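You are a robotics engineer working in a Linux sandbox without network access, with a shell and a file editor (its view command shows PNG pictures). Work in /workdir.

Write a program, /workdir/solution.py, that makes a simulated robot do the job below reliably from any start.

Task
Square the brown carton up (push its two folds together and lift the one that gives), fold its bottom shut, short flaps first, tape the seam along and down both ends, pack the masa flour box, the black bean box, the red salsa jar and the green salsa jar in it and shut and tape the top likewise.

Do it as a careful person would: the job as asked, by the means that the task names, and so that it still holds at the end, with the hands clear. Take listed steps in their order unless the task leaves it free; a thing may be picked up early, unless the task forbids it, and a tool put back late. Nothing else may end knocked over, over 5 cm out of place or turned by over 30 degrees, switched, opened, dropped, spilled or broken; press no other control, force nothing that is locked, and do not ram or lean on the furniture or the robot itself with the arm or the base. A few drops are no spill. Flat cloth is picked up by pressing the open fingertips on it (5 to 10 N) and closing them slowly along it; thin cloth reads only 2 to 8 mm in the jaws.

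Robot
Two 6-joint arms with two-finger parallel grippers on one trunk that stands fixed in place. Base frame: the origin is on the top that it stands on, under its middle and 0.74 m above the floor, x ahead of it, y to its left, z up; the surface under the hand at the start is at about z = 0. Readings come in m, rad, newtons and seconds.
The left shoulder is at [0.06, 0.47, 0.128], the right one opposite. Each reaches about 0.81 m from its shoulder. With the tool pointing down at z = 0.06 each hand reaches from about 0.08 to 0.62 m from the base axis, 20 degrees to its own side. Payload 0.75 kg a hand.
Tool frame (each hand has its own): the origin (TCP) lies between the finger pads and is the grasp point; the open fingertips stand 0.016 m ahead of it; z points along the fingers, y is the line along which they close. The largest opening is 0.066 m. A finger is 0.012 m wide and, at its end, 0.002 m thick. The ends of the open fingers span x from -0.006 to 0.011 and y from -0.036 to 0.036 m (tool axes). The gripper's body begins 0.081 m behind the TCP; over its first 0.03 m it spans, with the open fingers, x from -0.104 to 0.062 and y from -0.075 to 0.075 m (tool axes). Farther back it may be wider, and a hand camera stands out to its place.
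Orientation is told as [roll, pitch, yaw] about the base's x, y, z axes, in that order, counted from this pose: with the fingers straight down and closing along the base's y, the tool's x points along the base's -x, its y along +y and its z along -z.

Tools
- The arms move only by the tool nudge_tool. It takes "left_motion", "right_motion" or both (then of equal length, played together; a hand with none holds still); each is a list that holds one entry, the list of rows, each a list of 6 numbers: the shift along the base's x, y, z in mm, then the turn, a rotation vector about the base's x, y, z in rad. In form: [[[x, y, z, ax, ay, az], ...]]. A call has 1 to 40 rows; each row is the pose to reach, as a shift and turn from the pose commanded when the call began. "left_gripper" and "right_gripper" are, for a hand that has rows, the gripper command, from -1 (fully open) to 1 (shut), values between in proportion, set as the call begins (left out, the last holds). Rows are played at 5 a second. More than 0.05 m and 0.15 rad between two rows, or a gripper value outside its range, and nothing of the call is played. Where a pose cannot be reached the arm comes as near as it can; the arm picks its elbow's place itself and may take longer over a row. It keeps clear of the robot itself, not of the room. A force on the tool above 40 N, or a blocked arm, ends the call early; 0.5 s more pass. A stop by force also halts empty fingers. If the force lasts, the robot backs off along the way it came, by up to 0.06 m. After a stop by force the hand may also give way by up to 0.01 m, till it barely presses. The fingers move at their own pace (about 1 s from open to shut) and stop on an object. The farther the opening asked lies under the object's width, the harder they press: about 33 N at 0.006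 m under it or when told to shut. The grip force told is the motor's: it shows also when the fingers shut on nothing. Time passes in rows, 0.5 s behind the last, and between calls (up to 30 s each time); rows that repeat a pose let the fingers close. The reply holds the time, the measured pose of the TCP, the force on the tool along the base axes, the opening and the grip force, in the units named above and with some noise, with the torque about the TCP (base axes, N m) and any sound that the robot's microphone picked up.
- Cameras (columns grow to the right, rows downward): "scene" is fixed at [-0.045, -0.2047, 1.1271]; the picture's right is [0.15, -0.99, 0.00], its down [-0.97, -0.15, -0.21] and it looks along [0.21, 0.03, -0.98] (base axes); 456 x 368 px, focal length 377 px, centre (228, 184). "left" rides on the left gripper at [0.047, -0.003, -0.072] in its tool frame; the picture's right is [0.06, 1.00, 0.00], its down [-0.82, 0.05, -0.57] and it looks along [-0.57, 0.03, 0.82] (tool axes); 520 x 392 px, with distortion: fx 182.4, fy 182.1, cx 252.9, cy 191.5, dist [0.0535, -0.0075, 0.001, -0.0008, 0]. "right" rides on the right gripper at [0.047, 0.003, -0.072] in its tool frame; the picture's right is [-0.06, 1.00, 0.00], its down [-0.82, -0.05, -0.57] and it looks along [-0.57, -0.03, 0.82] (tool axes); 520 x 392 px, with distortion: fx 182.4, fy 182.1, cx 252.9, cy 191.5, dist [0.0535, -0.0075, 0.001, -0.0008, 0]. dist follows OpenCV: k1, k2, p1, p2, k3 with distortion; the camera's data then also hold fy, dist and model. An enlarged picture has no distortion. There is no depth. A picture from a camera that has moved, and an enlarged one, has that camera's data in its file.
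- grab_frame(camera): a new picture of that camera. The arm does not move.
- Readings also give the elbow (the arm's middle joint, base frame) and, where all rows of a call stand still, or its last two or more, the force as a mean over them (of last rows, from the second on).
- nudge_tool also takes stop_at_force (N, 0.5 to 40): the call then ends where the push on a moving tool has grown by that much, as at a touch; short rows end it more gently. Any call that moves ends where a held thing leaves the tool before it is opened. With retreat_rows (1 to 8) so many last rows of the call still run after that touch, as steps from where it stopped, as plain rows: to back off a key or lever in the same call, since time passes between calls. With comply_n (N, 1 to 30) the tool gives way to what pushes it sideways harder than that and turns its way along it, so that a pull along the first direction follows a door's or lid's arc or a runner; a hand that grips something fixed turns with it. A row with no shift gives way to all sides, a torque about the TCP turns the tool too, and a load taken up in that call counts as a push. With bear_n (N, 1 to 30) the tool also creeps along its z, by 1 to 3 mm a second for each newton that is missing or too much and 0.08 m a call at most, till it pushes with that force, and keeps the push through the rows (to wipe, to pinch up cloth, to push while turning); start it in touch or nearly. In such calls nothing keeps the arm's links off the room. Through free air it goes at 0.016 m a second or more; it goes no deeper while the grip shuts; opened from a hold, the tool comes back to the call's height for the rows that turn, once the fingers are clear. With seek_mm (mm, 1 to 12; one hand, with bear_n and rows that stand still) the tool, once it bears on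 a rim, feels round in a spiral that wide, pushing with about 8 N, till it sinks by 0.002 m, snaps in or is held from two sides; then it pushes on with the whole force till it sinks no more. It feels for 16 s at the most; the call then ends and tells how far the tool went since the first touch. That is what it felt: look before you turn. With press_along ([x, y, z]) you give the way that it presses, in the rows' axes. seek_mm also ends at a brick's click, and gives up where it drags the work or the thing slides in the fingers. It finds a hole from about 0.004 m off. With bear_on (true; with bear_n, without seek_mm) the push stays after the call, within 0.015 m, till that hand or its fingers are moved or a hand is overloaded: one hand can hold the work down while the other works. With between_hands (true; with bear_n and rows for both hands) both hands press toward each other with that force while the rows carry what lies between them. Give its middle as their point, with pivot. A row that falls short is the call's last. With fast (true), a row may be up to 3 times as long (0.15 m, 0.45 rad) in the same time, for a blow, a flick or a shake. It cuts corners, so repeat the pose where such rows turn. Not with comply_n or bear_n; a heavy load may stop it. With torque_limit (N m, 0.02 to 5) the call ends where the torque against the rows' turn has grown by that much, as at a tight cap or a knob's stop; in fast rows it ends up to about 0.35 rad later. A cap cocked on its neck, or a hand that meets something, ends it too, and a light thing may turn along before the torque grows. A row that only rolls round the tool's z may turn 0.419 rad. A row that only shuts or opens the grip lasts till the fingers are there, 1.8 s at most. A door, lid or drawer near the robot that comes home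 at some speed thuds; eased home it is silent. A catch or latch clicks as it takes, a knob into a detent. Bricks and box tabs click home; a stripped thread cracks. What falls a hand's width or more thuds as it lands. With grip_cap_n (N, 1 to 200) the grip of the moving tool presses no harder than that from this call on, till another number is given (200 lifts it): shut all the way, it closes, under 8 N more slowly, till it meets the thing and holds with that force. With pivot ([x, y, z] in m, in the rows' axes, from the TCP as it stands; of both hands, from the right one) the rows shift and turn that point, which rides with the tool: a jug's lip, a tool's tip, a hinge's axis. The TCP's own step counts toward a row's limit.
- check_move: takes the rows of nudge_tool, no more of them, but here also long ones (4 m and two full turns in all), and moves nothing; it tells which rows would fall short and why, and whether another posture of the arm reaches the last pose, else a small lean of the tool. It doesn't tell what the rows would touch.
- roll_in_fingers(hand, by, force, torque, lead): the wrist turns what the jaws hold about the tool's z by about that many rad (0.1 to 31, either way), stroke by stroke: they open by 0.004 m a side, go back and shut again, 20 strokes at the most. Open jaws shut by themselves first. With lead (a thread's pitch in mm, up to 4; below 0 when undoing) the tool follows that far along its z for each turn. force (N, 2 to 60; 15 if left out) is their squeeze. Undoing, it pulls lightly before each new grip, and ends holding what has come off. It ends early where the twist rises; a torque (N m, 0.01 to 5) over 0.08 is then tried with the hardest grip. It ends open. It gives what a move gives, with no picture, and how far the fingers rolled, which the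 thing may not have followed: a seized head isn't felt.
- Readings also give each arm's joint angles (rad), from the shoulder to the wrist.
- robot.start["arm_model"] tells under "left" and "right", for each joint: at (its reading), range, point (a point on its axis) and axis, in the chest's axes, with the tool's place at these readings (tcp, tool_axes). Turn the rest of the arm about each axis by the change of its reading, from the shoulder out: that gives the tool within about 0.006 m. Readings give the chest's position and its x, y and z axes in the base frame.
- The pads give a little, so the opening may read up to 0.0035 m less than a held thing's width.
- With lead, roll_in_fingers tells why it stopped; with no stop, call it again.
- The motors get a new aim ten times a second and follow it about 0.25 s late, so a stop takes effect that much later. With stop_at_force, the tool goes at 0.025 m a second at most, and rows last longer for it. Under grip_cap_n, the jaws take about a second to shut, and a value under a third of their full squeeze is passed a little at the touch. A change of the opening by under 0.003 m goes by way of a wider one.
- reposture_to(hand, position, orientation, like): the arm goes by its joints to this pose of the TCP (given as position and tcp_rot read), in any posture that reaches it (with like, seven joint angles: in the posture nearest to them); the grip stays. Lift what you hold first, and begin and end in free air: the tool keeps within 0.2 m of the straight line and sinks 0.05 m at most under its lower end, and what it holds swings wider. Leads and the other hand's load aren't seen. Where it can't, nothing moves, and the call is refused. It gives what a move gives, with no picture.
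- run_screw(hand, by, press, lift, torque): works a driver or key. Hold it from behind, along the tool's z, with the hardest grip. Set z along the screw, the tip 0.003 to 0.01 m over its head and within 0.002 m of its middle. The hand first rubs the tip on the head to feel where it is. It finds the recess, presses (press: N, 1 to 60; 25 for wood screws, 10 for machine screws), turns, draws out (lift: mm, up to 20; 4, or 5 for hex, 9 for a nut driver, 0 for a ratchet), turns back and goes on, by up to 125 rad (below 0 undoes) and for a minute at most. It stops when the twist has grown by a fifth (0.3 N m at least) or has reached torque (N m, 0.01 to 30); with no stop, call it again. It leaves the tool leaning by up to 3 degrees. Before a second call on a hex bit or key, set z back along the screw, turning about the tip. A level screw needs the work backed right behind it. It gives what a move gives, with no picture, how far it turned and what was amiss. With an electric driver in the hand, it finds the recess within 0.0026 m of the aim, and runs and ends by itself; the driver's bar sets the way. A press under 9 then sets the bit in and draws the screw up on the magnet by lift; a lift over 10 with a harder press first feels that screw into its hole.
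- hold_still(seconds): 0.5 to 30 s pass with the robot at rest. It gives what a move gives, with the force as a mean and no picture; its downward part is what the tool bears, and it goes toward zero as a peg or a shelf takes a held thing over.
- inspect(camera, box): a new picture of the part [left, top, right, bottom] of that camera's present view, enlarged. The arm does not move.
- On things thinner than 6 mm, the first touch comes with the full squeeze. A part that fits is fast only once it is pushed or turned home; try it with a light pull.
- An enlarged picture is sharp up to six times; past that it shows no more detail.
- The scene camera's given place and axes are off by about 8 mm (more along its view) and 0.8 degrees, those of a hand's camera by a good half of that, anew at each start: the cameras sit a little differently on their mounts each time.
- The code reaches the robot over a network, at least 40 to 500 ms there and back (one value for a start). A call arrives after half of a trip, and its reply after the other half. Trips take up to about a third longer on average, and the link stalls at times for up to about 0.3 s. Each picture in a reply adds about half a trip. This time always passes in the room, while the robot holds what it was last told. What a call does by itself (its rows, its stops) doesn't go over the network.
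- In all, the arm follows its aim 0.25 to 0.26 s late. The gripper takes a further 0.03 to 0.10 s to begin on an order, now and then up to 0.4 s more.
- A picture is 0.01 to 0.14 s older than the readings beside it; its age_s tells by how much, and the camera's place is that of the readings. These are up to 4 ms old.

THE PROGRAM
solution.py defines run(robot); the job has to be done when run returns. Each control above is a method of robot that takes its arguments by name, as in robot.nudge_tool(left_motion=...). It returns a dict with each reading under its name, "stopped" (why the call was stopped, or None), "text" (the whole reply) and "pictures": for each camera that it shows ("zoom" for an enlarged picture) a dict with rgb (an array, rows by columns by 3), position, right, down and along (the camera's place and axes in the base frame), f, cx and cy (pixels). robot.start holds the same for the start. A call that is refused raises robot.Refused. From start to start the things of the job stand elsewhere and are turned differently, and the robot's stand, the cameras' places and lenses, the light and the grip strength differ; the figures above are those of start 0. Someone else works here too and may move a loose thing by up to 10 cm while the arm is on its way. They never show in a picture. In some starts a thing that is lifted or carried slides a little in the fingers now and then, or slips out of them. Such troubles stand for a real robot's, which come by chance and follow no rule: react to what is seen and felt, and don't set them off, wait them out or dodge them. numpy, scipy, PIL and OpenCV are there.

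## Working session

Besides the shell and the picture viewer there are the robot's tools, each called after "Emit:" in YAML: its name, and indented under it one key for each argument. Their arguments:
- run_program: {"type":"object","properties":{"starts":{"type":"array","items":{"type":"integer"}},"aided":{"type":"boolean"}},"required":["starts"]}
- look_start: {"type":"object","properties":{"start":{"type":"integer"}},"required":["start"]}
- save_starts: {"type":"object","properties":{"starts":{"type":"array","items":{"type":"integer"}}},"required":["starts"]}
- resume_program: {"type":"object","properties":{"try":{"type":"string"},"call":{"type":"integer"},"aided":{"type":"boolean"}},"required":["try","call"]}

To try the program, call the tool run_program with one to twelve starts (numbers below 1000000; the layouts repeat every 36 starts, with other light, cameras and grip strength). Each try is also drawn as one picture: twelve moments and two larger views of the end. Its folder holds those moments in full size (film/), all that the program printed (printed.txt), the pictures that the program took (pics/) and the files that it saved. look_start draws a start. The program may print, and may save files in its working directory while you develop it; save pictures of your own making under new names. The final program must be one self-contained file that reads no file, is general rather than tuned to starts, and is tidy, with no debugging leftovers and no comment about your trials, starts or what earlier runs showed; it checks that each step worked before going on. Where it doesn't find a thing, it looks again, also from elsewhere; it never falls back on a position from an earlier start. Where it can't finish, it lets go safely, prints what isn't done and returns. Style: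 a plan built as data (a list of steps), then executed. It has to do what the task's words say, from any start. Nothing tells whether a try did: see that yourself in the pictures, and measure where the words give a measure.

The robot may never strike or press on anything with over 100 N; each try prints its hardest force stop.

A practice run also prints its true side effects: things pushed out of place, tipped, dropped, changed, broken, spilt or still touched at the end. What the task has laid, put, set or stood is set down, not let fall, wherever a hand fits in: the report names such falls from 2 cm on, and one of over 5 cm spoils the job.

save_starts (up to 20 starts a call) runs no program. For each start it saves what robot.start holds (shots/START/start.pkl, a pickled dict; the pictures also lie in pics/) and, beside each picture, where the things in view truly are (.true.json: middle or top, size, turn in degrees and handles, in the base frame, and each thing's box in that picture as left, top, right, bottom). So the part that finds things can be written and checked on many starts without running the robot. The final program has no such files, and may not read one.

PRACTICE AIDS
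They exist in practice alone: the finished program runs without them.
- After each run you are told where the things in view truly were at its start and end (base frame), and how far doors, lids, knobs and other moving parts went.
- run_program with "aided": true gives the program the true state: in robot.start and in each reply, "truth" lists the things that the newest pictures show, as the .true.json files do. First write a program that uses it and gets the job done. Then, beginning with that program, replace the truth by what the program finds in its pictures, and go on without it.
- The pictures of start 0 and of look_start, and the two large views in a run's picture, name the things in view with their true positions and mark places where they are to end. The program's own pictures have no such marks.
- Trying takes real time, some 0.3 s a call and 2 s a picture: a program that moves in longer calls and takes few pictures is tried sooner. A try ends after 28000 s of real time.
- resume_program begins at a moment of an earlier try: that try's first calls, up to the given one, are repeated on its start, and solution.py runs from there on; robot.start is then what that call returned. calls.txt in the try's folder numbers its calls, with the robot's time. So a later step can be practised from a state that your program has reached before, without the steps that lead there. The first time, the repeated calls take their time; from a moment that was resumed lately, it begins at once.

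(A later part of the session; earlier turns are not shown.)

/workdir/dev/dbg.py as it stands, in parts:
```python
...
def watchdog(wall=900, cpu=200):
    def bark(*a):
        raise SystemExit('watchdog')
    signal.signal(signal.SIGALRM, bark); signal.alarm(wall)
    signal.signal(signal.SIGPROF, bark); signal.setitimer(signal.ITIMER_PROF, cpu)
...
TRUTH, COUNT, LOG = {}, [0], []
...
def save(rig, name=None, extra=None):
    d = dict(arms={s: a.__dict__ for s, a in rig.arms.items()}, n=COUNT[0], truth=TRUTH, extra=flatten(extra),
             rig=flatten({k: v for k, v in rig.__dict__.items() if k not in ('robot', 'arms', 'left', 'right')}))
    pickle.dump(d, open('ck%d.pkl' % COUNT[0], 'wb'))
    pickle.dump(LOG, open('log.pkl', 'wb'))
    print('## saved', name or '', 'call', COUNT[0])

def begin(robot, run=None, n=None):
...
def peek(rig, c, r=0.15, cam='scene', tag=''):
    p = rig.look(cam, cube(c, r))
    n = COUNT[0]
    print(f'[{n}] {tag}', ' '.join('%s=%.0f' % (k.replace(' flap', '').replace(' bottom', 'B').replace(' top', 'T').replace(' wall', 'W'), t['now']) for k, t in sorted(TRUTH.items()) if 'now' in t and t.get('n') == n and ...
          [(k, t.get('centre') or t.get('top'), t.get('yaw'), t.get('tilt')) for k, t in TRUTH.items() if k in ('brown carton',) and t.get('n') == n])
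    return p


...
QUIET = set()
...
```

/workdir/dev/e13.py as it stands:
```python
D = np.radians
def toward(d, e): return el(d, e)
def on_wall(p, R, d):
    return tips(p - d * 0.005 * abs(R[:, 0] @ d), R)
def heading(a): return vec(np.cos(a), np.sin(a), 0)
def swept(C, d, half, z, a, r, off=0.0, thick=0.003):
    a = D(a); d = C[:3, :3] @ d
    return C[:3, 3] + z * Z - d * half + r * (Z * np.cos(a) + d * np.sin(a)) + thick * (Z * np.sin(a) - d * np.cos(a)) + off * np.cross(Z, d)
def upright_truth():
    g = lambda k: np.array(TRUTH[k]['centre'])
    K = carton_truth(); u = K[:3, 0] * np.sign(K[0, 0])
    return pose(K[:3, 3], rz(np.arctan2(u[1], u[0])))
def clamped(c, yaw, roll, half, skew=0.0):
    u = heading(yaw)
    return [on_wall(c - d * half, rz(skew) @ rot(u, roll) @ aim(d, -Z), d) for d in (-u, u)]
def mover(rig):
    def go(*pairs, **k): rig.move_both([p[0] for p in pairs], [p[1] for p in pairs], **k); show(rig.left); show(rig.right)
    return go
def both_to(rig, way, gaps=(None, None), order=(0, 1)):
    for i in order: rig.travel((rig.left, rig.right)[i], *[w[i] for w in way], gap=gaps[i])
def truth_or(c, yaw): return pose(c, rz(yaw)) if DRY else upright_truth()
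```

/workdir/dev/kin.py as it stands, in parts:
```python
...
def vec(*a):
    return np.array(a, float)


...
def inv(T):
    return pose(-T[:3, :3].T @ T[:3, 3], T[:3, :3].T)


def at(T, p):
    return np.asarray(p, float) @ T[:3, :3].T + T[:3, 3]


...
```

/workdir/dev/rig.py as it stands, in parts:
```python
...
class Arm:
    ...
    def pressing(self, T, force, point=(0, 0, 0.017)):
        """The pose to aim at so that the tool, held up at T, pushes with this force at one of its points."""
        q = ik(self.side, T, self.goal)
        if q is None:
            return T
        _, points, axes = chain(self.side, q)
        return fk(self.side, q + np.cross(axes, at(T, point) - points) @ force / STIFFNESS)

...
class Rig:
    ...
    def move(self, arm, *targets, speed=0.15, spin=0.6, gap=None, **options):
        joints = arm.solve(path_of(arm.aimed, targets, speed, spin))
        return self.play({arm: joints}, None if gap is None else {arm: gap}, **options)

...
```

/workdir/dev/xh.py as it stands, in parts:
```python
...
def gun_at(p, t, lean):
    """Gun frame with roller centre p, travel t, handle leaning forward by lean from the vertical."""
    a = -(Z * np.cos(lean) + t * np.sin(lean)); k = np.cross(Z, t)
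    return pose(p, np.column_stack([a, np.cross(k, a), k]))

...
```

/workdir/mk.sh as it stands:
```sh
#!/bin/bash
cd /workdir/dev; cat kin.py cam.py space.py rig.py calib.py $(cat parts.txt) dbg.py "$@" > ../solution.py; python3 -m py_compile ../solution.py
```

View /workdir/tmp/m.png

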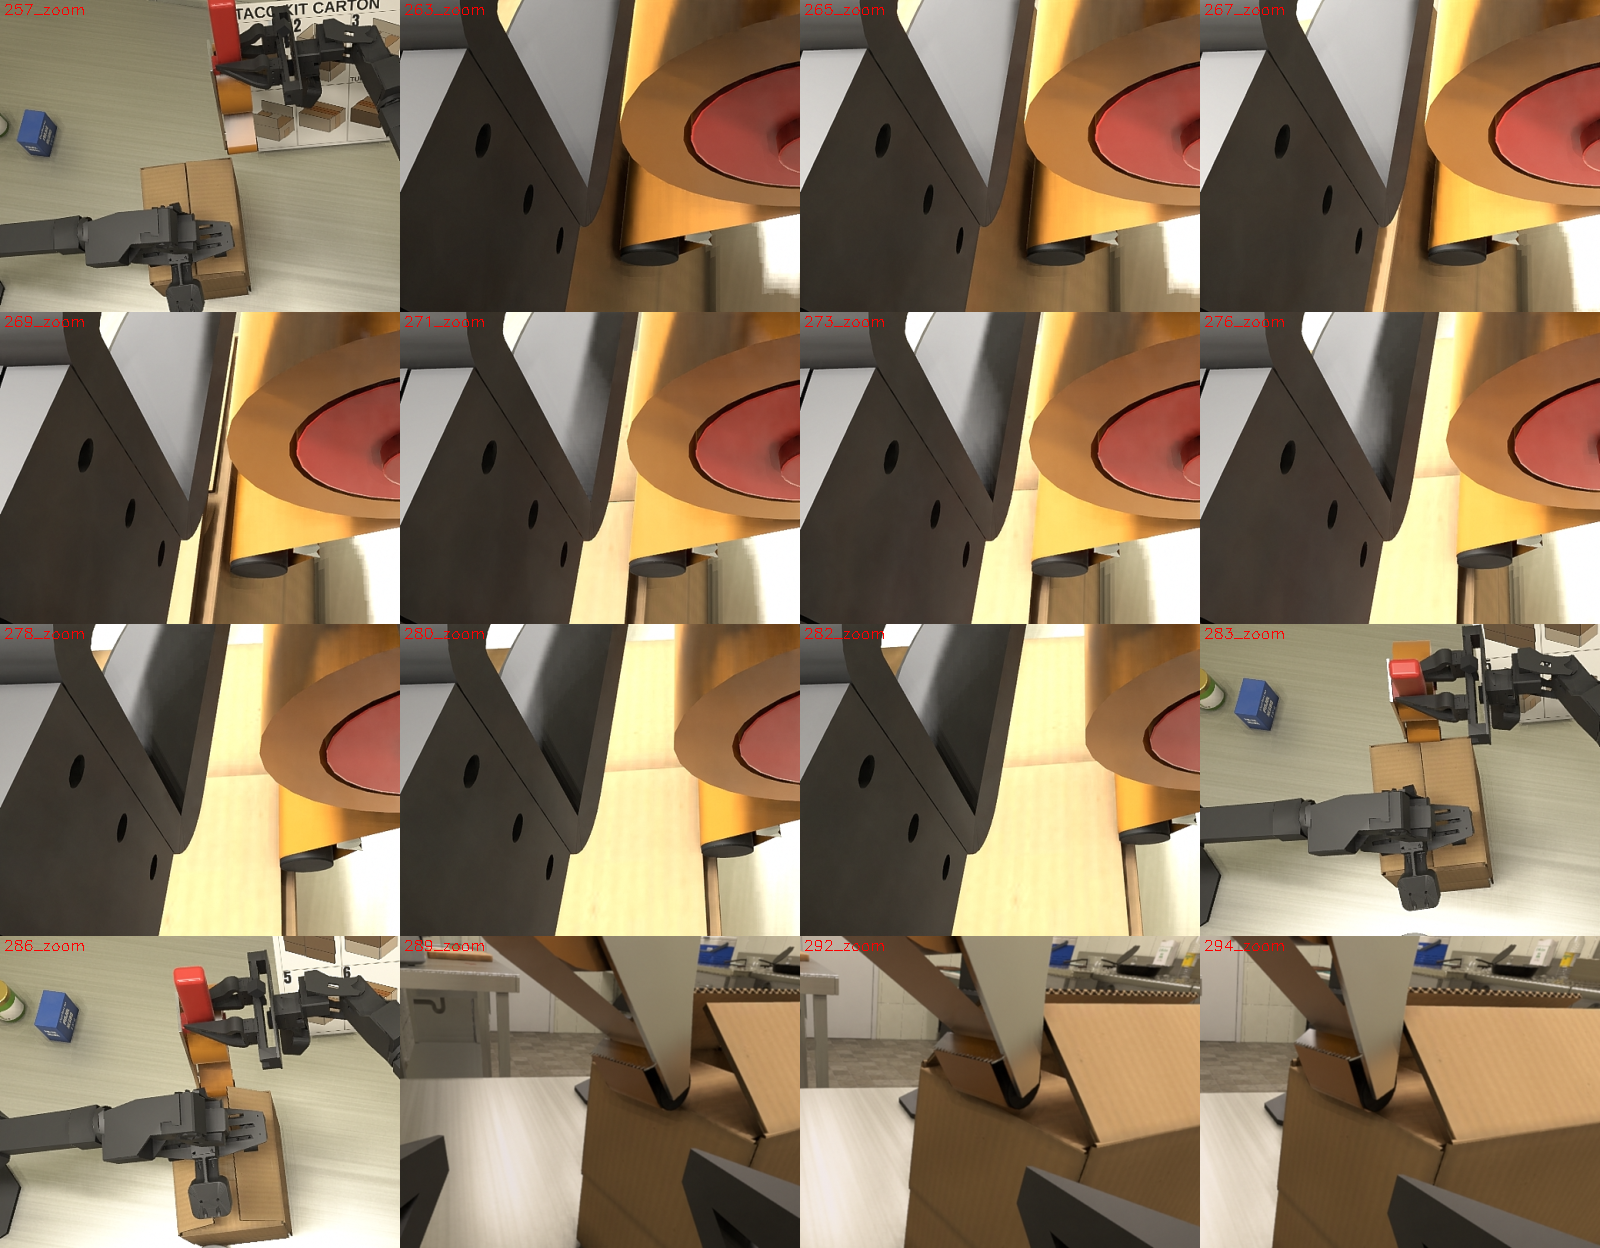

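```bash
cd /workdir; ./mont.py 039 zoom,left 3 520; cp tmp/m.png tmp/m1.png; tail -40 runs/039_start0/solution.py; cat runs/039_start0/printed.txt
```

```text
/workdir/runs/039_start0 10
    rig.move(L, *way[7:], speed=0.06); show(R); show(L); pk()
    rig.move(L, *way[-2:5:-1], shift(way[6], 0.04 * Z))
    rig.move(R, brace(0.05)); pk()
    save(rig, extra=C)
    C = truth_or(spot, D(16)); f, s = C[:3, 0], C[:3, 1]
    Rs = aim(-Z * np.cos(D(7)) + f * np.sin(D(7)), f)
    way = [tips(at(C, vec(-0.055, 0, 0.053 + h)), Rs) for h in (0.07, 0.05, -0.016)]
    rig.travel(L, *way); rig.settle(L)
    rig.move(L, *way[1:], speed=0.05); show(L); pk()
    save(rig, extra=C)
def fetch(rig, C):
    L, R = rig.left, rig.right; f, s = C[:3, 0], C[:3, 1]
    G = gun_truth(); H = side_grip()
    way = [shift(G @ H, 0.07 * Z), G @ H] + [raised(G, D(a), 0.001) @ H for a in range(15, 61, 15)] + [shift(raised(G, D(65), 0.04), 0, 0.04, 0) @ H, shift(raised(G, D(90), 0.1), 0, 0.25, 0) @ H]
    work = [gun_at(at(C, vec(0.12, -0.1, 0.08)), -f, D(-5)) @ H]
    rig.travel(R, *way, *work, gap=0.05); rig.settle(R)
    rig.move(R, way[1], speed=0.08); rig.grip(R, 0); show(R)
    R.burden = vec(-0.06, 0, 0, 0.3)
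    rig.move(R, *way[2:], *work, speed=0.1); show(R)
    peek(rig, R.T[:3, 3] - 0.05 * Z, 0.2)
    return gun_in_hand(R)[1]
def run(robot):
    watchdog(600)
    rig, (C, H) = begin(robot, 38, 226)
    QUIET.update(['carton', 'red tape gun', 'carton leaflet'])
    L, R = rig.left, rig.right; f, s = C[:3, 0], C[:3, 1]; spot = C[:3, 3]
    g = lambda x, z, lean: gun_at(at(C, vec(x, 0, z)), -f, D(lean)) @ H
    def go(*w, speed=0.04):
        rig.move(R, *[g(*p) for p in w], speed=speed, spin=0.4); show(R); print('   roller', at(inv(C), (R.T @ inv(H))[:3, 3]))
    def pk(x=0.0): peek(rig, at(C, vec(x, 0, 0.06)), 0.06, 'left')
    watch(rig, L, at(C, vec(0.19, 0.16, 0.10)), at(C, vec(0.09, 0, 0.05))); pk(0.09)
    watch(rig, L, at(C, vec(0.0, 0.19, 0.12)), at(C, vec(0.0, 0, 0.06)))
    go((-0.005, 0.056, 0)); pk()
    go((-0.035, 0.056, 0)); pk()
    go((-0.035, 0.07, 0)); pk()
    go((-0.045, 0.085, 0)); pk()
    go((-0.045, 0.085, -20)); pk()
    go((-0.045, 0.095, -30)); pk()
    go((-0.06, 0.11, -30)); pk()
    peek(rig, spot + 0.05 * Z, 0.17)
[228]  backB=89 backT=0 backW=90 frontB=89 leftB=89 leftT=0 leftW=89 rightB=89 rightW=89 [('brown carton', [0.222, 0.082, 0.127], -164.0, 90)]
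[230]  right p [0.274  0.0139 0.3726] err [ 0.1 -2.1 13.9] [ 1.1 -0.1 -0.3] F [7.8 7.1 1.6] gap 0.0219 33.3
   roller [-0.0041  0.0013  0.0696]
[231]  backB=89 backT=0 backW=90 frontB=89 leftB=89 rightB=89 rightT=0 rightW=89 [('brown carton', [0.222, 0.082, 0.127], -164.0, 90)]
[232]  right p [0.2458 0.0046 0.3725] err [ 0.6 -2.9 13.9] [ 1.4  0.  -0.3] F [7.2 7.7 1.9] gap 0.0219 32.7
   roller [-0.034   0.0014  0.0696]
[233]  backB=89 backT=0 backW=90 frontB=89 leftB=89 rightB=89 rightT=0 rightW=89 [('brown carton', [0.222, 0.082, 0.126], -164.0, 90)]
[234]  right p [0.2453 0.0055 0.3773] err [ 0.2 -1.9  4.6] [ 0.2 -0.2 -0.3] F [ 0.2  0.1 -9.2] gap 0.0219 33.2
   roller [-0.0347 -0.0012  0.0745]
[235]  backB=89 backT=0 backW=90 frontB=89 leftB=89 rightB=89 rightT=0 rightW=89 [('brown carton', [0.222, 0.082, 0.127], -164.0, 90)]
[236]  right p [0.2367 0.0035 0.391 ] err [ 1.2 -1.1  3.4] [ 0.1 -0.  -0.2] F [ 1.7 -0.2 -9.2] gap 0.0219 33.0
   roller [-0.0441 -0.001   0.0884]
[237]  backB=89 backT=0 backW=90 frontB=89 leftB=89 rightB=89 rightT=0 rightW=89 [('brown carton', [0.222, 0.082, 0.127], -164.0, 90)]
[238]  right p [0.2919 0.0208 0.3661] err [ 0.8 -0.4  1.9] [ 0.  -0.2  0.1] F [-8.  -6.8 -6.3] gap 0.0219 32.7
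   roller [-0.0439 -0.0007  0.0866]
[239]  backB=89 backT=0 backW=90 frontB=89 leftB=89 rightB=89 rightT=0 rightW=89 [('brown carton', [0.222, 0.082, 0.127], -164.0, 90)]
[240]  right p [0.3163 0.0281 0.356 ] err [ 1.1 -0.3  0.6] [ 0.  -0.5 -0.2] F [-8.8 -8.3 -7.8] gap 0.0219 33.0
   roller [-0.043  -0.0005  0.0946]
[241]  backB=89 backT=0 backW=90 frontB=89 leftB=89 rightB=89 rightT=0 rightW=89 [('brown carton', [0.222, 0.082, 0.127], -164.0, 90)]
   !! 242 ['heard: snap']
[242]  right p [0.302  0.0228 0.3747] err [ 1.2 -1.2  4.3] [ 0.1 -0.5 -0.1] F [ 9.1  8.4 -3.6] gap 0.0219 33.3
   roller [-0.058  -0.0015  0.1133]
[243]  backB=89 backT=0 backW=90 frontB=89 leftB=89 rightB=89 rightT=0 rightW=89 [('brown carton', [0.222, 0.082, 0.127], -164.0, 90)]
[244]  backB=89 backT=0 backW=90 frontB=89 leftB=89 rightB=89 rightT=0 rightW=89 [('brown carton', [0.222, 0.082, 0.127], -164.0, 90)]
```

View /workdir/tmp/m1.png

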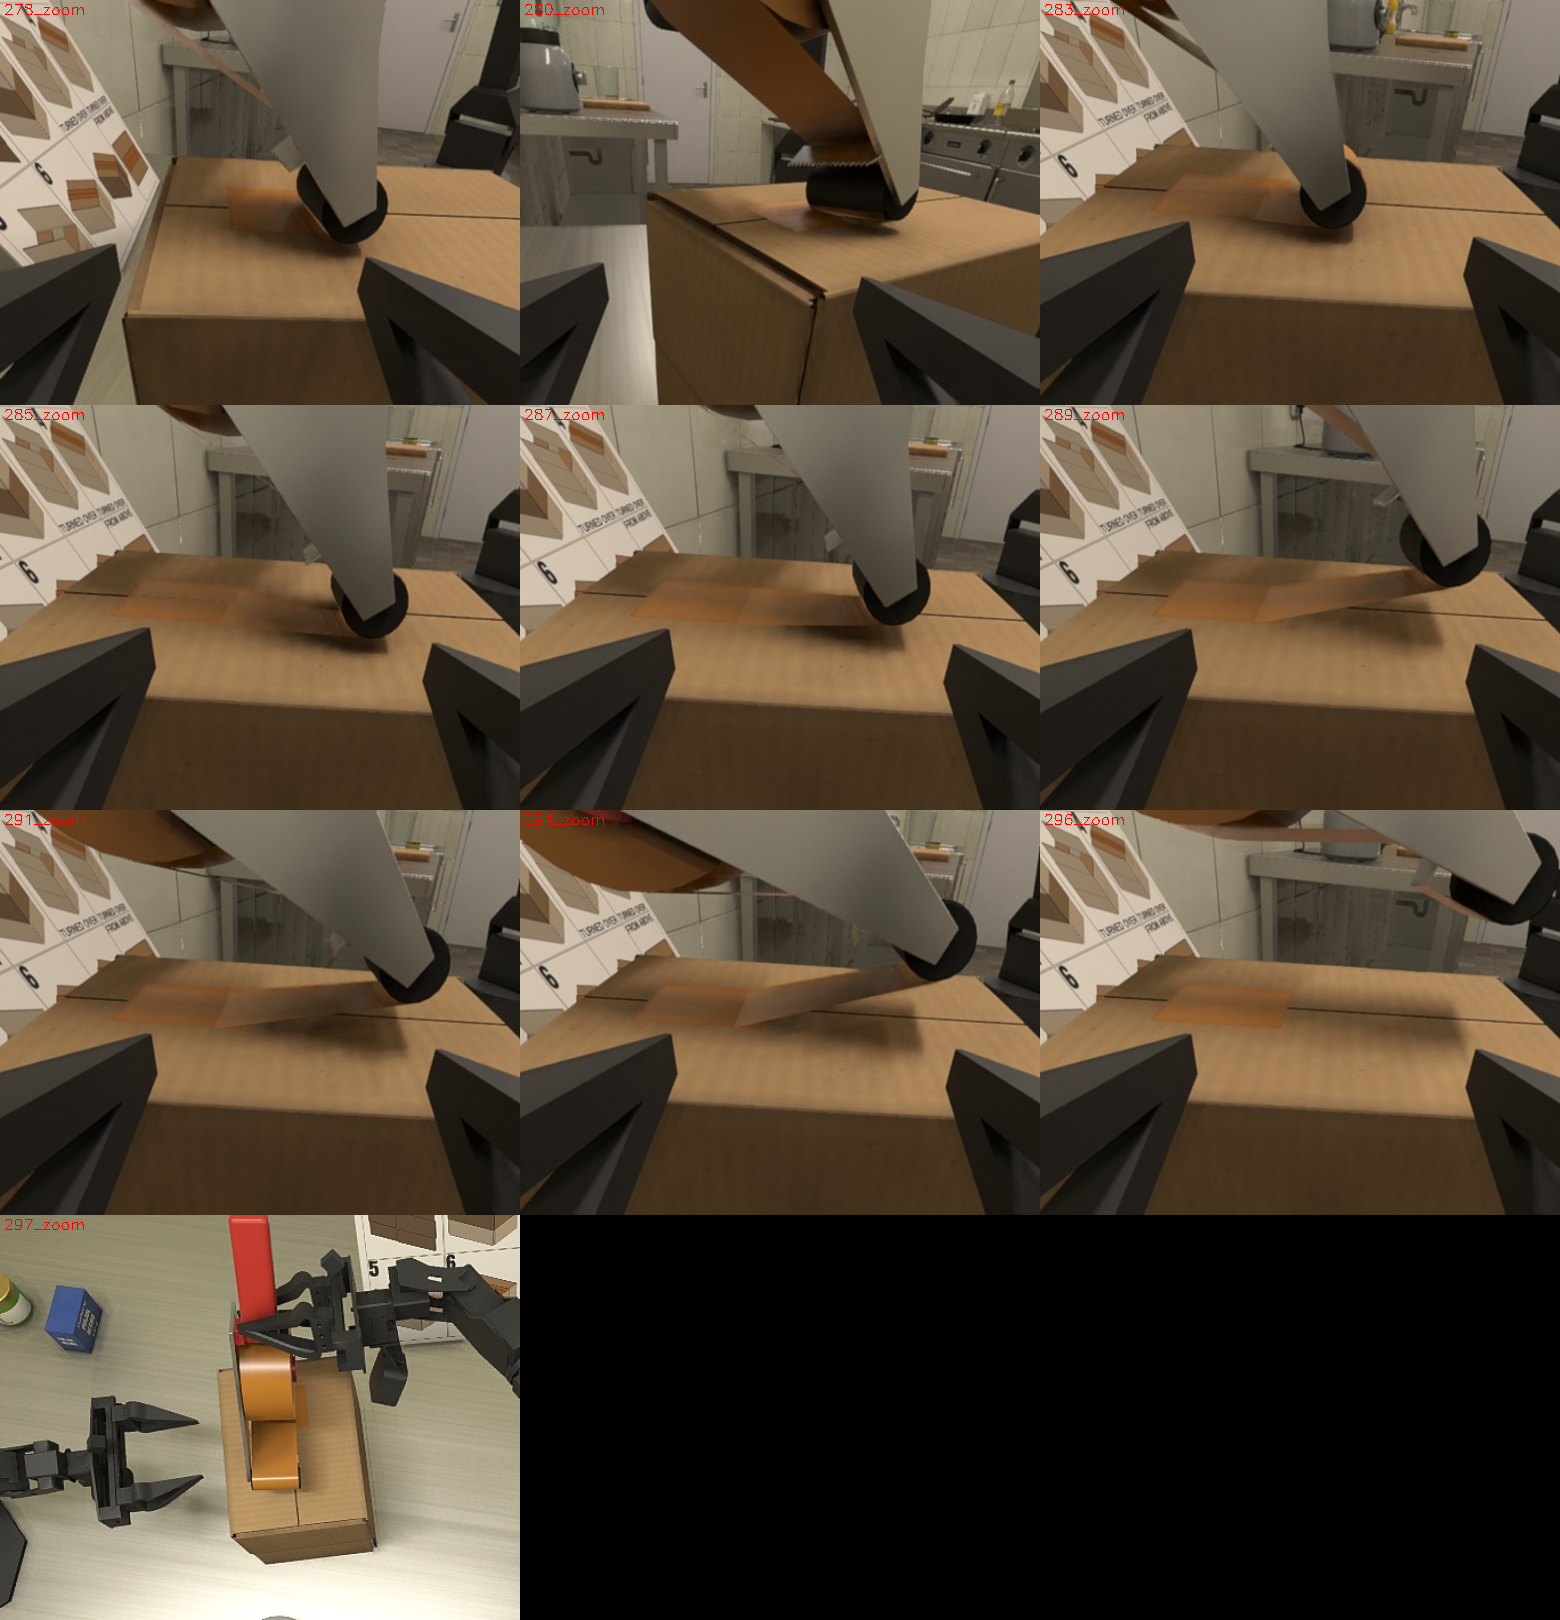

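```bash
cd /workdir; python3 - <<'EOF'
import cv2, numpy as np, glob
print(sorted(glob.glob('runs/040_start0/pics/*.png')))
a=cv2.imread('runs/043_start0/pics/289_zoom.png'); b=cv2.imread('runs/043_start0/pics/294_zoom.png')
print(a.shape)
g=lambda i:(np.clip((i/255.0)**0.7*1.3,0,1)*255).astype(np.uint8)
cv2.imwrite('tmp/m.png', np.hstack([g(cv2.resize(a,(800,603))),g(cv2.resize(b,(800,603)))]))
EOF
sed -n '/^def run/,$p' runs/038_start0/solution.py
```

```text
['runs/040_start0/pics/257_zoom.png', 'runs/040_start0/pics/263_zoom.png', 'runs/040_start0/pics/265_zoom.png', 'runs/040_start0/pics/267_zoom.png', 'runs/040_start0/pics/269_zoom.png', 'runs/040_start0/pics/271_zoom.png', 'runs/040_start0/pics/274_zoom.png', 'runs/040_start0/pics/276_zoom.png']
(392, 520, 3)
def run(robot):
    watchdog(600)
    rig, (C, H) = begin(robot, 37, 207)
    truth_boxes(rig); QUIET.add('carton'); QUIET.add('red tape gun')
    L, R = rig.left, rig.right; f, s = C[:3, 0], C[:3, 1]; spot = C[:3, 3]
    R.burden = vec(-0.06, 0, 0, 0.55)
    rig.move(L, shift(L.aimed, -0.008 * Z), speed=0.05)
    g = lambda x, z, lean: gun_at(at(C, vec(x, 0, z)), -f, D(lean)) @ H
    def go(*w, speed=0.04):
        rig.move(R, *[g(*p) for p in w], speed=speed, spin=0.4); show(R); print('   roller', at(inv(C), (R.T @ inv(H))[:3, 3]))
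    pk = lambda: peek(rig, spot + 0.05 * Z, 0.17)
    go((0.14, 0.07, -5), (0.135, 0.012, -10), speed=0.1); rig.settle(R); pk(); gun_in_hand(R)
    go((0.114, 0.012, -10)); pk()
    go((0.114, 0.054, -8))
    go((0.112, 0.059, -5), (0.105, 0.060, -3), (0.06, 0.056, 0)); pk()
    go((0.025, 0.056, 0)); pk()
    save(rig, extra=(C, H))
    rig.move(L, shift(L.aimed, 0.04 * Z)); pk()
    rig.move(L, shift(L.aimed, 0.05 * Z + 0.12 * s)); pk()
    watch(rig, L, at(C, vec(0.08, 0.17, 0.12)), at(C, vec(0.07, 0, 0.05))); rig.look('left'); rig.look('left', cube(at(C, vec(0.06, 0, 0.06)), 0.06))
    save(rig, extra=(C, H))
```

View /workdir/tmp/m.png

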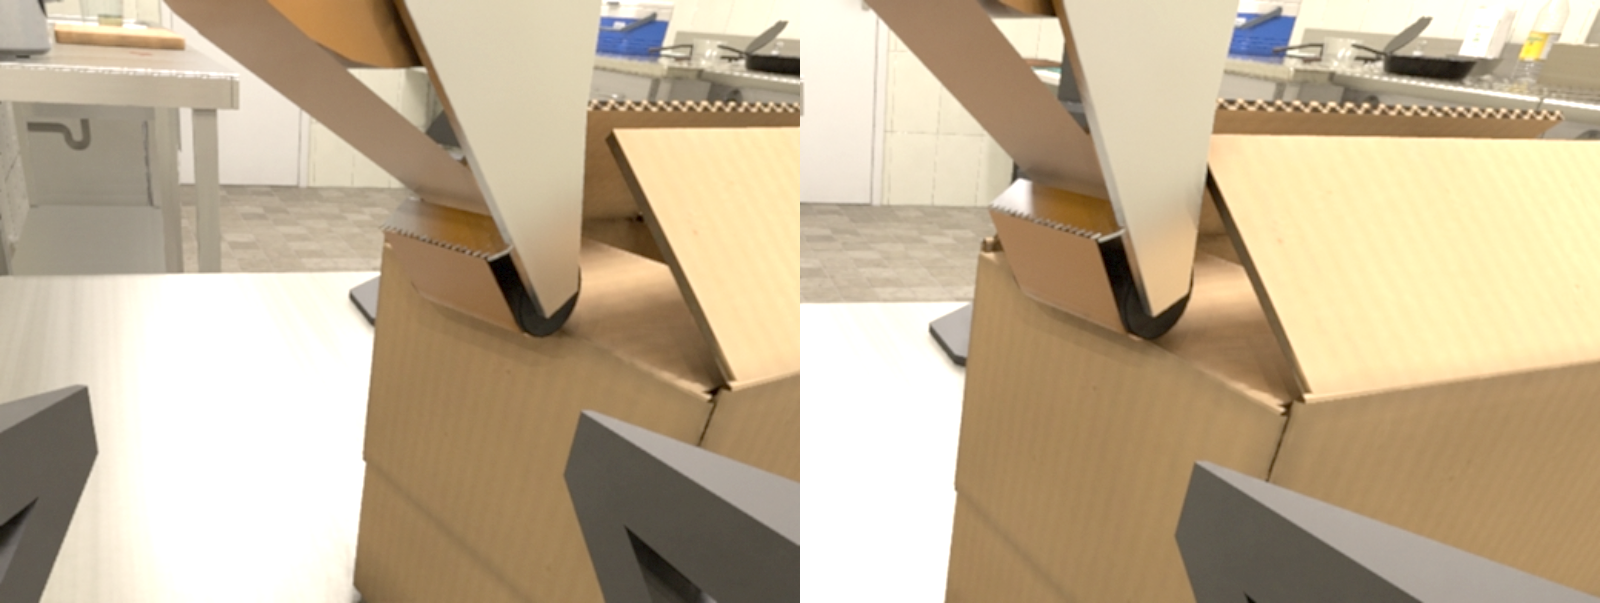

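```bash
cd /workdir; ./mont.py 040 zoom 4 400; ls runs/040_start0/film
```

```text
/workdir/runs/040_start0 8
00_424s.png
01_424s.png
02_424s.png
03_447s.png
04_447s.png
05_447s.png
06_447s.png
07_447s.png
08_447s.png
09_465s.png
10_465s.png
11_465s.png
```

View /workdir/tmp/m.png

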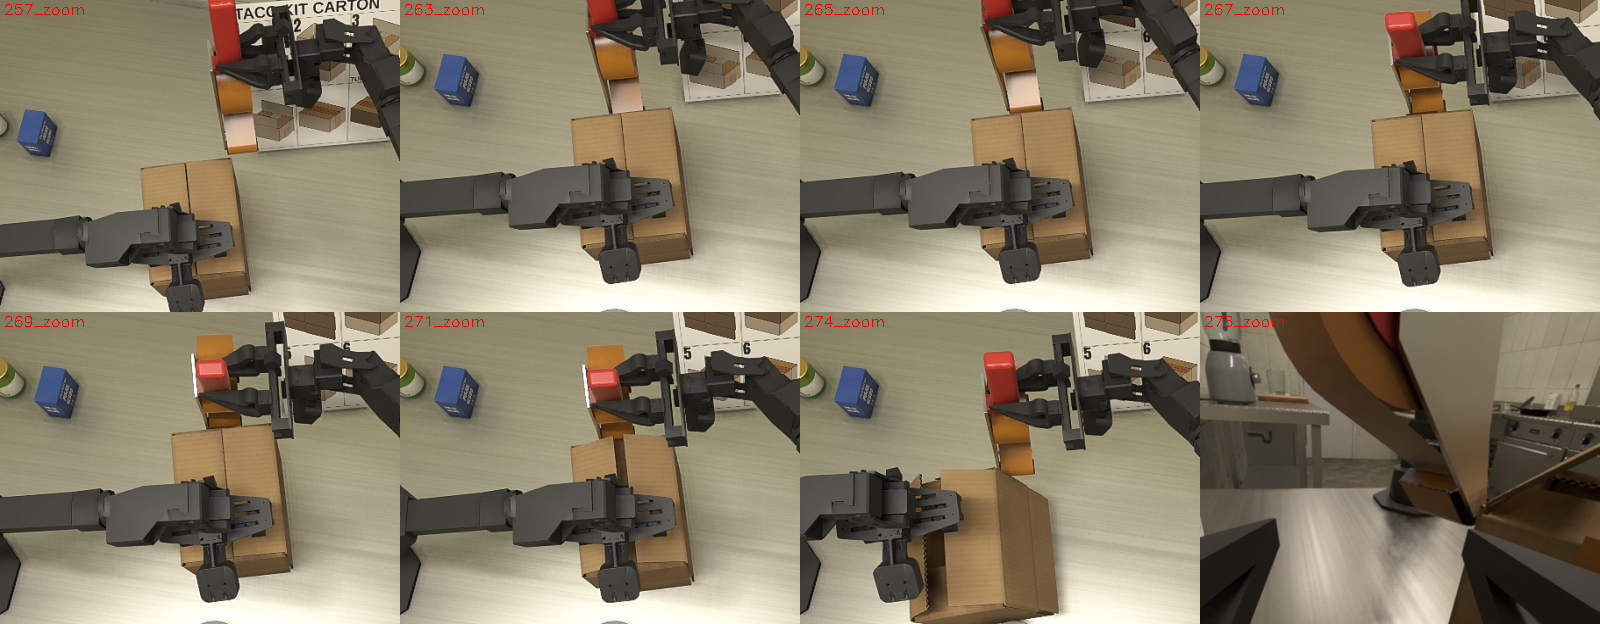

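```bash
cd /workdir/dev; cat > e24.py <<'EOF'
def run(robot):
    watchdog(600)
    rig, (C, H) = begin(robot, 38, 219)
    QUIET.update(['carton', 'red tape gun', 'carton leaflet'])
    L, R = rig.left, rig.right; f, s = C[:3, 0], C[:3, 1]; spot = C[:3, 3]
    rig.boxes['carton'] = (C, vec(0.108, 0.078, 0.055))
    R.burden = vec(-0.06, 0, 0, 0.45)
    def g(x, y, z, lean, F=0, a=90):
        n = f * np.cos(D(a)) + Z * np.sin(D(a))
        G = gun_at(at(C, vec(x, y, z)) - F * 0.001 * (n @ f) * f, -f, D(lean))
        return R.pressing(G @ H, -F * n, inv(H)[:3, 3])
    def go(*w, speed=0.04):
        rig.move(R, *[g(*p) for p in w], speed=speed, spin=0.4); G = inv(C) @ R.T @ inv(H); print(COUNT[0], '   roller', G[:3, 3], 'tilt %.1f' % np.degrees(G[2, 2]), R.force, R.gap)
    pk = lambda: peek(rig, at(C, vec(0.05, 0, 0.055)), 0.07)
    go((0.025, -0.01, 0.085, 0)); pk()
    go((0.025, -0.06, 0.10, 0)); pk()
    go((0.025, -0.14, 0.12, 0)); pk()
    print('T1')
    go((0.09, -0.05, 0.09, -10), speed=0.1)
    go((0.09, -0.05, 0.066, -10, 7))
    go((0.01, -0.05, 0.066, -10, 7))
    go((0.01, -0.06, 0.085, -10))
    go((0.01, -0.18, 0.10, -10)); pk()
    print('T2')
    go((0.09, 0.0, 0.09, 0), speed=0.1)
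    go((0.09, 0.0, 0.066, 0, 3))
    go((0.02, 0.0, 0.066, 0, 3))
    go((0.02, -0.01, 0.085, 0))
    go((0.02, -0.14, 0.10, 0)); pk()
    save(rig, extra=(C, H))
EOF
../mk.sh xh.py e13.py e19.py e24.py; ../dry.py
```

```text
 
dry run OK, calls 237
```

Emit:
resume_program:
  try: "038_start0"
  call: 219
  aided: true

```text
start 0: the program ran to its end; ended at 480 s after 18 calls; force stops 0; side effects: kit carton back bottom is still touched; kit carton front bottom is still touched; kit gun is still touched; picture: runs/044_start0/film.png
truly, at the start (base frame, m): masa flour box middle [0.235, 0.176, 0.038], turned 149.0 degrees; brown carton inside top [0.012, -0.191, 0.079], turned -89.0 degrees; black bean box middle [0.312, -0.132, 0.033], turned 86.0 degrees; red salsa jar middle [0.41, 0.084, 0.036], turned 130.0 degrees; green salsa jar middle [0.223, -0.033, 0.036], turned 179.0 degrees; red tape gun middle [0.328, -0.435, 0.029], turned -87.0 degrees; brown carton back top flap middle [0.147, -0.339, 0.011], turned to 0.0 degrees (shut 90.0, open 0.0); brown carton back wall middle [0.058, -0.34, 0.011], turned to 178.0 degrees (shut 90.0, open 0.0); brown carton front top flap middle [0.145, -0.189, 0.002], turned to 0.0 degrees (shut 90.0, open 0.0); brown carton left top flap middle [0.141, -0.159, 0.008], turned to 0.0 degrees (shut 90.0, open 0.0); brown carton back bottom flap middle [-0.031, -0.341, 0.011], turned to 0.0 degrees (shut 90.0, open 0.0); carton leaflet middle [0.603, -0.216, 0.133], turned -76.0 degrees; brown carton left wall middle [0.056, -0.16, 0.008], turned to 2.0 degrees (shut 90.0, open 0.0)
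truly, at the end (base frame, m): brown carton middle [0.223, 0.077, 0.126], turned -164.0 degrees; masa flour box middle [0.387, 0.669, 0.038], turned 178.0 degrees; brown carton inside top [0.245, 0.003, 0.171], turned -164.0 degrees; black bean box middle [0.423, 0.371, 0.033], turned -179.0 degrees; red salsa jar middle [0.423, 0.58, 0.036], turned -166.0 degrees; green salsa jar middle [0.437, 0.475, 0.036], turned -109.0 degrees; brown carton right bottom flap middle [0.179, -0.016, 0.173], turned to 90.0 degrees (shut 90.0, open 0.0); red tape gun middle [0.355, -0.114, 0.368], turned -140.0 degrees; brown carton back bottom flap middle [0.256, -0.034, 0.18], turned to 85.8 degrees (shut 90.0, open 0.0); brown carton front bottom flap middle [0.234, 0.04, 0.177], turned to 90.3 degrees (shut 90.0, open 0.0); brown carton right wall middle [0.142, -0.027, 0.126], turned to 89.9 degrees (shut 90.0, open 0.0); brown carton back wall middle [0.266, -0.071, 0.127], turned to 90.1 degrees (shut 90.0, open 0.0); brown carton left bottom flap middle [0.311, 0.022, 0.173], turned to 90.0 degrees (shut 90.0, open 0.0); brown carton right top flap middle [0.142, -0.027, 0.041], turned to 0.1 degrees (shut 90.0, open 0.0); brown carton left wall middle [0.347, 0.033, 0.127], turned to 89.9 degrees (shut 90.0, open 0.0); brown carton back top flap middle [0.266, -0.071, 0.038], turned to 0.2 degrees (shut 90.0, open 0.0)
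truly, parts that move: brown carton back top flap turns from 90 (shut) to 0 (open) degrees: 0 at the start, 0 to 0.7 on the way, 0.2 at the end; brown carton back wall turns from 90 (shut) to 0 (open) degrees: 178 at the start, 90 to 178 on the way, 90.1 at the end; brown carton front top flap turns from 90 (shut) to 0 (open) degrees: 0 at the start, 0 to 0 on the way, 0 at the end; brown carton left top flap turns from 90 (shut) to 0 (open) degrees: 0 at the start, 0 to 0 on the way, 0 at the end; brown carton back bottom flap turns from 90 (shut) to 0 (open) degrees: 0 at the start, 0 to 90.3 on the way, 85.8 at the end; brown carton left wall turns from 90 (shut) to 0 (open) degrees: 2 at the start, 2 to 89.9 on the way, 89.9 at the end; brown carton right bottom flap turns from 90 (shut) to 0 (open) degrees: 89.4 at the start, 89.4 to 90 on the way, 90 at the end; brown carton front bottom flap turns from 90 (shut) to 0 (open) degrees: 85.3 at the start, 85.3 to 90.3 on the way, 90.3 at the end
220    roller [ 0.0246 -0.0105  0.0871] tilt 0.1 [-0.2  1.3 -8.9] 0.0218
[221]  backB=86 backW=90 frontB=90 leftB=90 leftW=90 rightB=90 rightW=90 [('brown carton', [0.223, 0.077, 0.126], -164.0, 90)]
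222    roller [ 0.0252 -0.0613  0.1024] tilt 0.1 [ 9.   7.9 -1.2] 0.0218
[223]  backB=86 backW=90 frontB=90 leftB=90 leftW=90 rightB=90 rightW=90 [('brown carton', [0.223, 0.077, 0.126], -164.0, 90)]
224    roller [ 0.024  -0.1412  0.1201] tilt 0.3 [ 4.5  3.7 -5.4] 0.0218
[225]  backB=86 backW=90 frontB=90 leftB=90 leftW=90 rightB=90 rightW=90 [('brown carton', [0.223, 0.077, 0.126], -164.0, 90)]
T1
226    roller [ 0.0911 -0.0515  0.0893] tilt 0.2 [-12.1 -10.1  -9. ] 0.0218
227    roller [ 0.0914 -0.0496  0.0663] tilt -0.3 [5.9 2.8 7.9] 0.0219
228    roller [ 0.013  -0.0527  0.0672] tilt 0.1 [9.3 6.1 1.2] 0.0218
229    roller [ 0.0101 -0.0625  0.0863] tilt 0.5 [-0.4  1.4 -9.2] 0.0218
230    roller [ 0.0103 -0.181   0.1015] tilt 0.1 [ 8.4  4.2 -3.6] 0.0218
[231]  backB=86 backW=90 frontB=90 leftB=90 leftW=90 rightB=90 rightW=90 [('brown carton', [0.223, 0.077, 0.126], -164.0, 90)]
T2
232    roller [ 0.0896 -0.0006  0.0899] tilt 0.1 [-10.7 -10.4  -8.6] 0.0218
   !! 233 ['heard: rip']
233    roller [0.0907 0.0011 0.0652] tilt -0.2 [3.6 3.2 3.5] 0.0218
234    roller [ 0.0221 -0.0019  0.0674] tilt 0.2 [9.2 8.7 0.6] 0.0218
235    roller [ 0.0201 -0.0113  0.0864] tilt 0.2 [-0.3  1.5 -9.4] 0.0218
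   !! 236 ['heard: snap']
236    roller [ 0.0205 -0.1417  0.102 ] tilt 0.3 [ 8.7  5.1 -2.2] 0.0218
[237]  backB=86 backW=90 frontB=90 leftB=90 leftW=90 rightB=90 rightW=90 [('brown carton', [0.223, 0.077, 0.126], -164.0, 90)]
## saved  call 237
```

```bash
cd /workdir; ./mont.py last zoom 3 520 -5:
```

```text
/workdir/runs/044_start0 5
```

View /workdir/tmp/m.png

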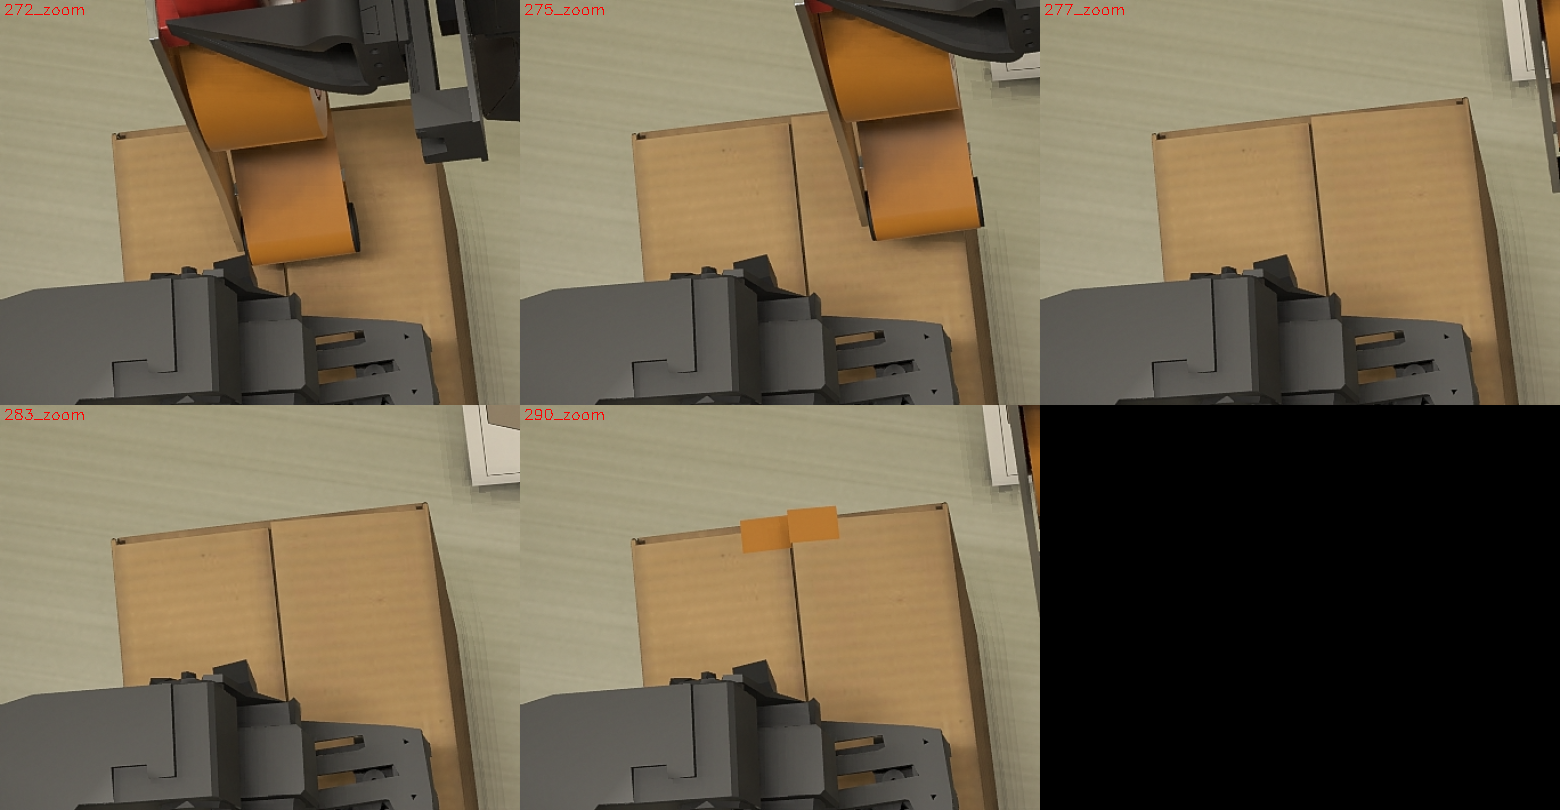

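```bash
cd /workdir; sed -n '/^def run/,$p' runs/041_start0/solution.py | tail -12; cat runs/041_start0/printed.txt; cat runs/042_start0/printed.txt; ./mont.py 041 zoom 3 520 -9:
```

```text
    L, R = rig.left, rig.right; f, s = C[:3, 0], C[:3, 1]; spot = C[:3, 3]
    g = lambda x, z, lean: gun_at(at(C, vec(x, 0.003, z)), -f, D(lean)) @ H
    def go(*w, speed=0.04):
        rig.move(R, *[g(*p) for p in w], speed=speed, spin=0.4); show(R); print('   roller', at(inv(C), (R.T @ inv(H))[:3, 3]))
    def pk(x=0.0): peek(rig, at(C, vec(x, 0, 0.06)), 0.065, 'left')
    rig.swing({L: shift(L.aimed, 0.04 * s - 0.09 * f - 0.025 * Z)})
    go((0.025, 0.038, 0)); pk()
    go((0.0, 0.038, 0)); pk()
    go((0.0, 0.044, 0), (-0.025, 0.044, 0)); pk()
    go((-0.025, 0.05, 0), (-0.05, 0.05, 0)); pk()
    go((-0.05, 0.056, 0), (-0.075, 0.056, 0)); pk()
    go((-0.08, 0.085, 0)); pk()
[228]  right p [0.3045 0.0234 0.3706] err [ 2.7 -4.  30. ] [ 3.5  0.7 -0.6] F [ 2.1  0.6 12.8] gap 0.0219 33.0
   roller [0.0276 0.0097 0.0678]
[229]  backB=90 backW=90 frontB=90 leftB=90 leftW=90 rightB=90 rightW=90 [('brown carton', [0.222, 0.082, 0.126], -164.0, 90)]
[230]  right p [0.2774 0.0154 0.3709] err [-0.4 -4.9 30.3] [ 3.1 -0.  -0.5] F [6.4 5.8 7.7] gap 0.0218 33.3
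   roller [0.001  0.0079 0.0677]
[231]  backB=90 backW=90 frontB=90 leftB=90 leftW=90 rightB=90 rightW=90 [('brown carton', [0.222, 0.081, 0.126], -164.0, 90)]
[232]  right p [0.2537 0.0093 0.371 ] err [-0.2 -3.9 24.4] [ 2.5  0.1 -0.4] F [7.4 6.9 5.6] gap 0.0218 32.8
   roller [-0.0243  0.0071  0.0679]
[233]  backB=90 backW=90 frontB=90 leftB=90 leftW=90 rightB=90 rightW=90 [('brown carton', [0.222, 0.08, 0.126], -164.0, 90)]
[234]  right p [0.2309 0.0024 0.3708] err [ 1.  -3.6 18.2] [ 2.1  0.1 -0.5] F [6.3 6.6 2.9] gap 0.0218 32.7
   roller [-0.0485  0.0059  0.0678]
[235]  backB=90 backW=90 frontB=90 leftB=90 leftW=90 rightB=90 rightW=90 [('brown carton', [0.222, 0.08, 0.126], -164.0, 90)]
   !! 236 ['heard: snap']
[236]  right p [ 0.207  -0.0031  0.3716] err [ 1.1 -2.1 13. ] [ 1.3 -0.  -0.2] F [6.9 6.6 1.7] gap 0.0218 33.0
   roller [-0.0734  0.0048  0.0687]
[237]  backB=90 backW=90 frontB=90 leftB=90 leftW=90 rightB=90 rightW=90 [('brown carton', [0.222, 0.08, 0.127], -164.0, 90)]
[238]  right p [ 0.2025 -0.0038  0.3914] err [ 1.4 -1.3  3.8] [ 0.1  0.1 -0.1] F [ 0.8  0.6 -9.8] gap 0.0218 32.4
   roller [-0.0794  0.0017  0.0888]
[239]  backB=90 backW=90 frontB=90 leftB=90 leftW=90 rightB=90 rightW=90 [('brown carton', [0.222, 0.08, 0.127], -164.0, 90)]
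228    roller [0.0265 0.0022 0.0693] tilt -0.2 [-6.5 -7.2 -0.5]
230    roller [0.0012 0.0022 0.0691] tilt -0.0 [7.6 7.4 3. ]
232    roller [-0.0196  0.002   0.0695] tilt 2.0 [8.  8.2 3.3]
234    roller [-0.039   0.0026  0.0695] tilt 3.7 [6.5 7.9 2.6]
236    roller [-0.0593  0.0028  0.0695] tilt 0.8 [7.4 8.3 1.7]
   !! 238 ['heard: snap']
238    roller [-0.0648  0.0031  0.0887] tilt -0.1 [ 6.2  8.7 -1.9]
/workdir/runs/041_start0 7
```

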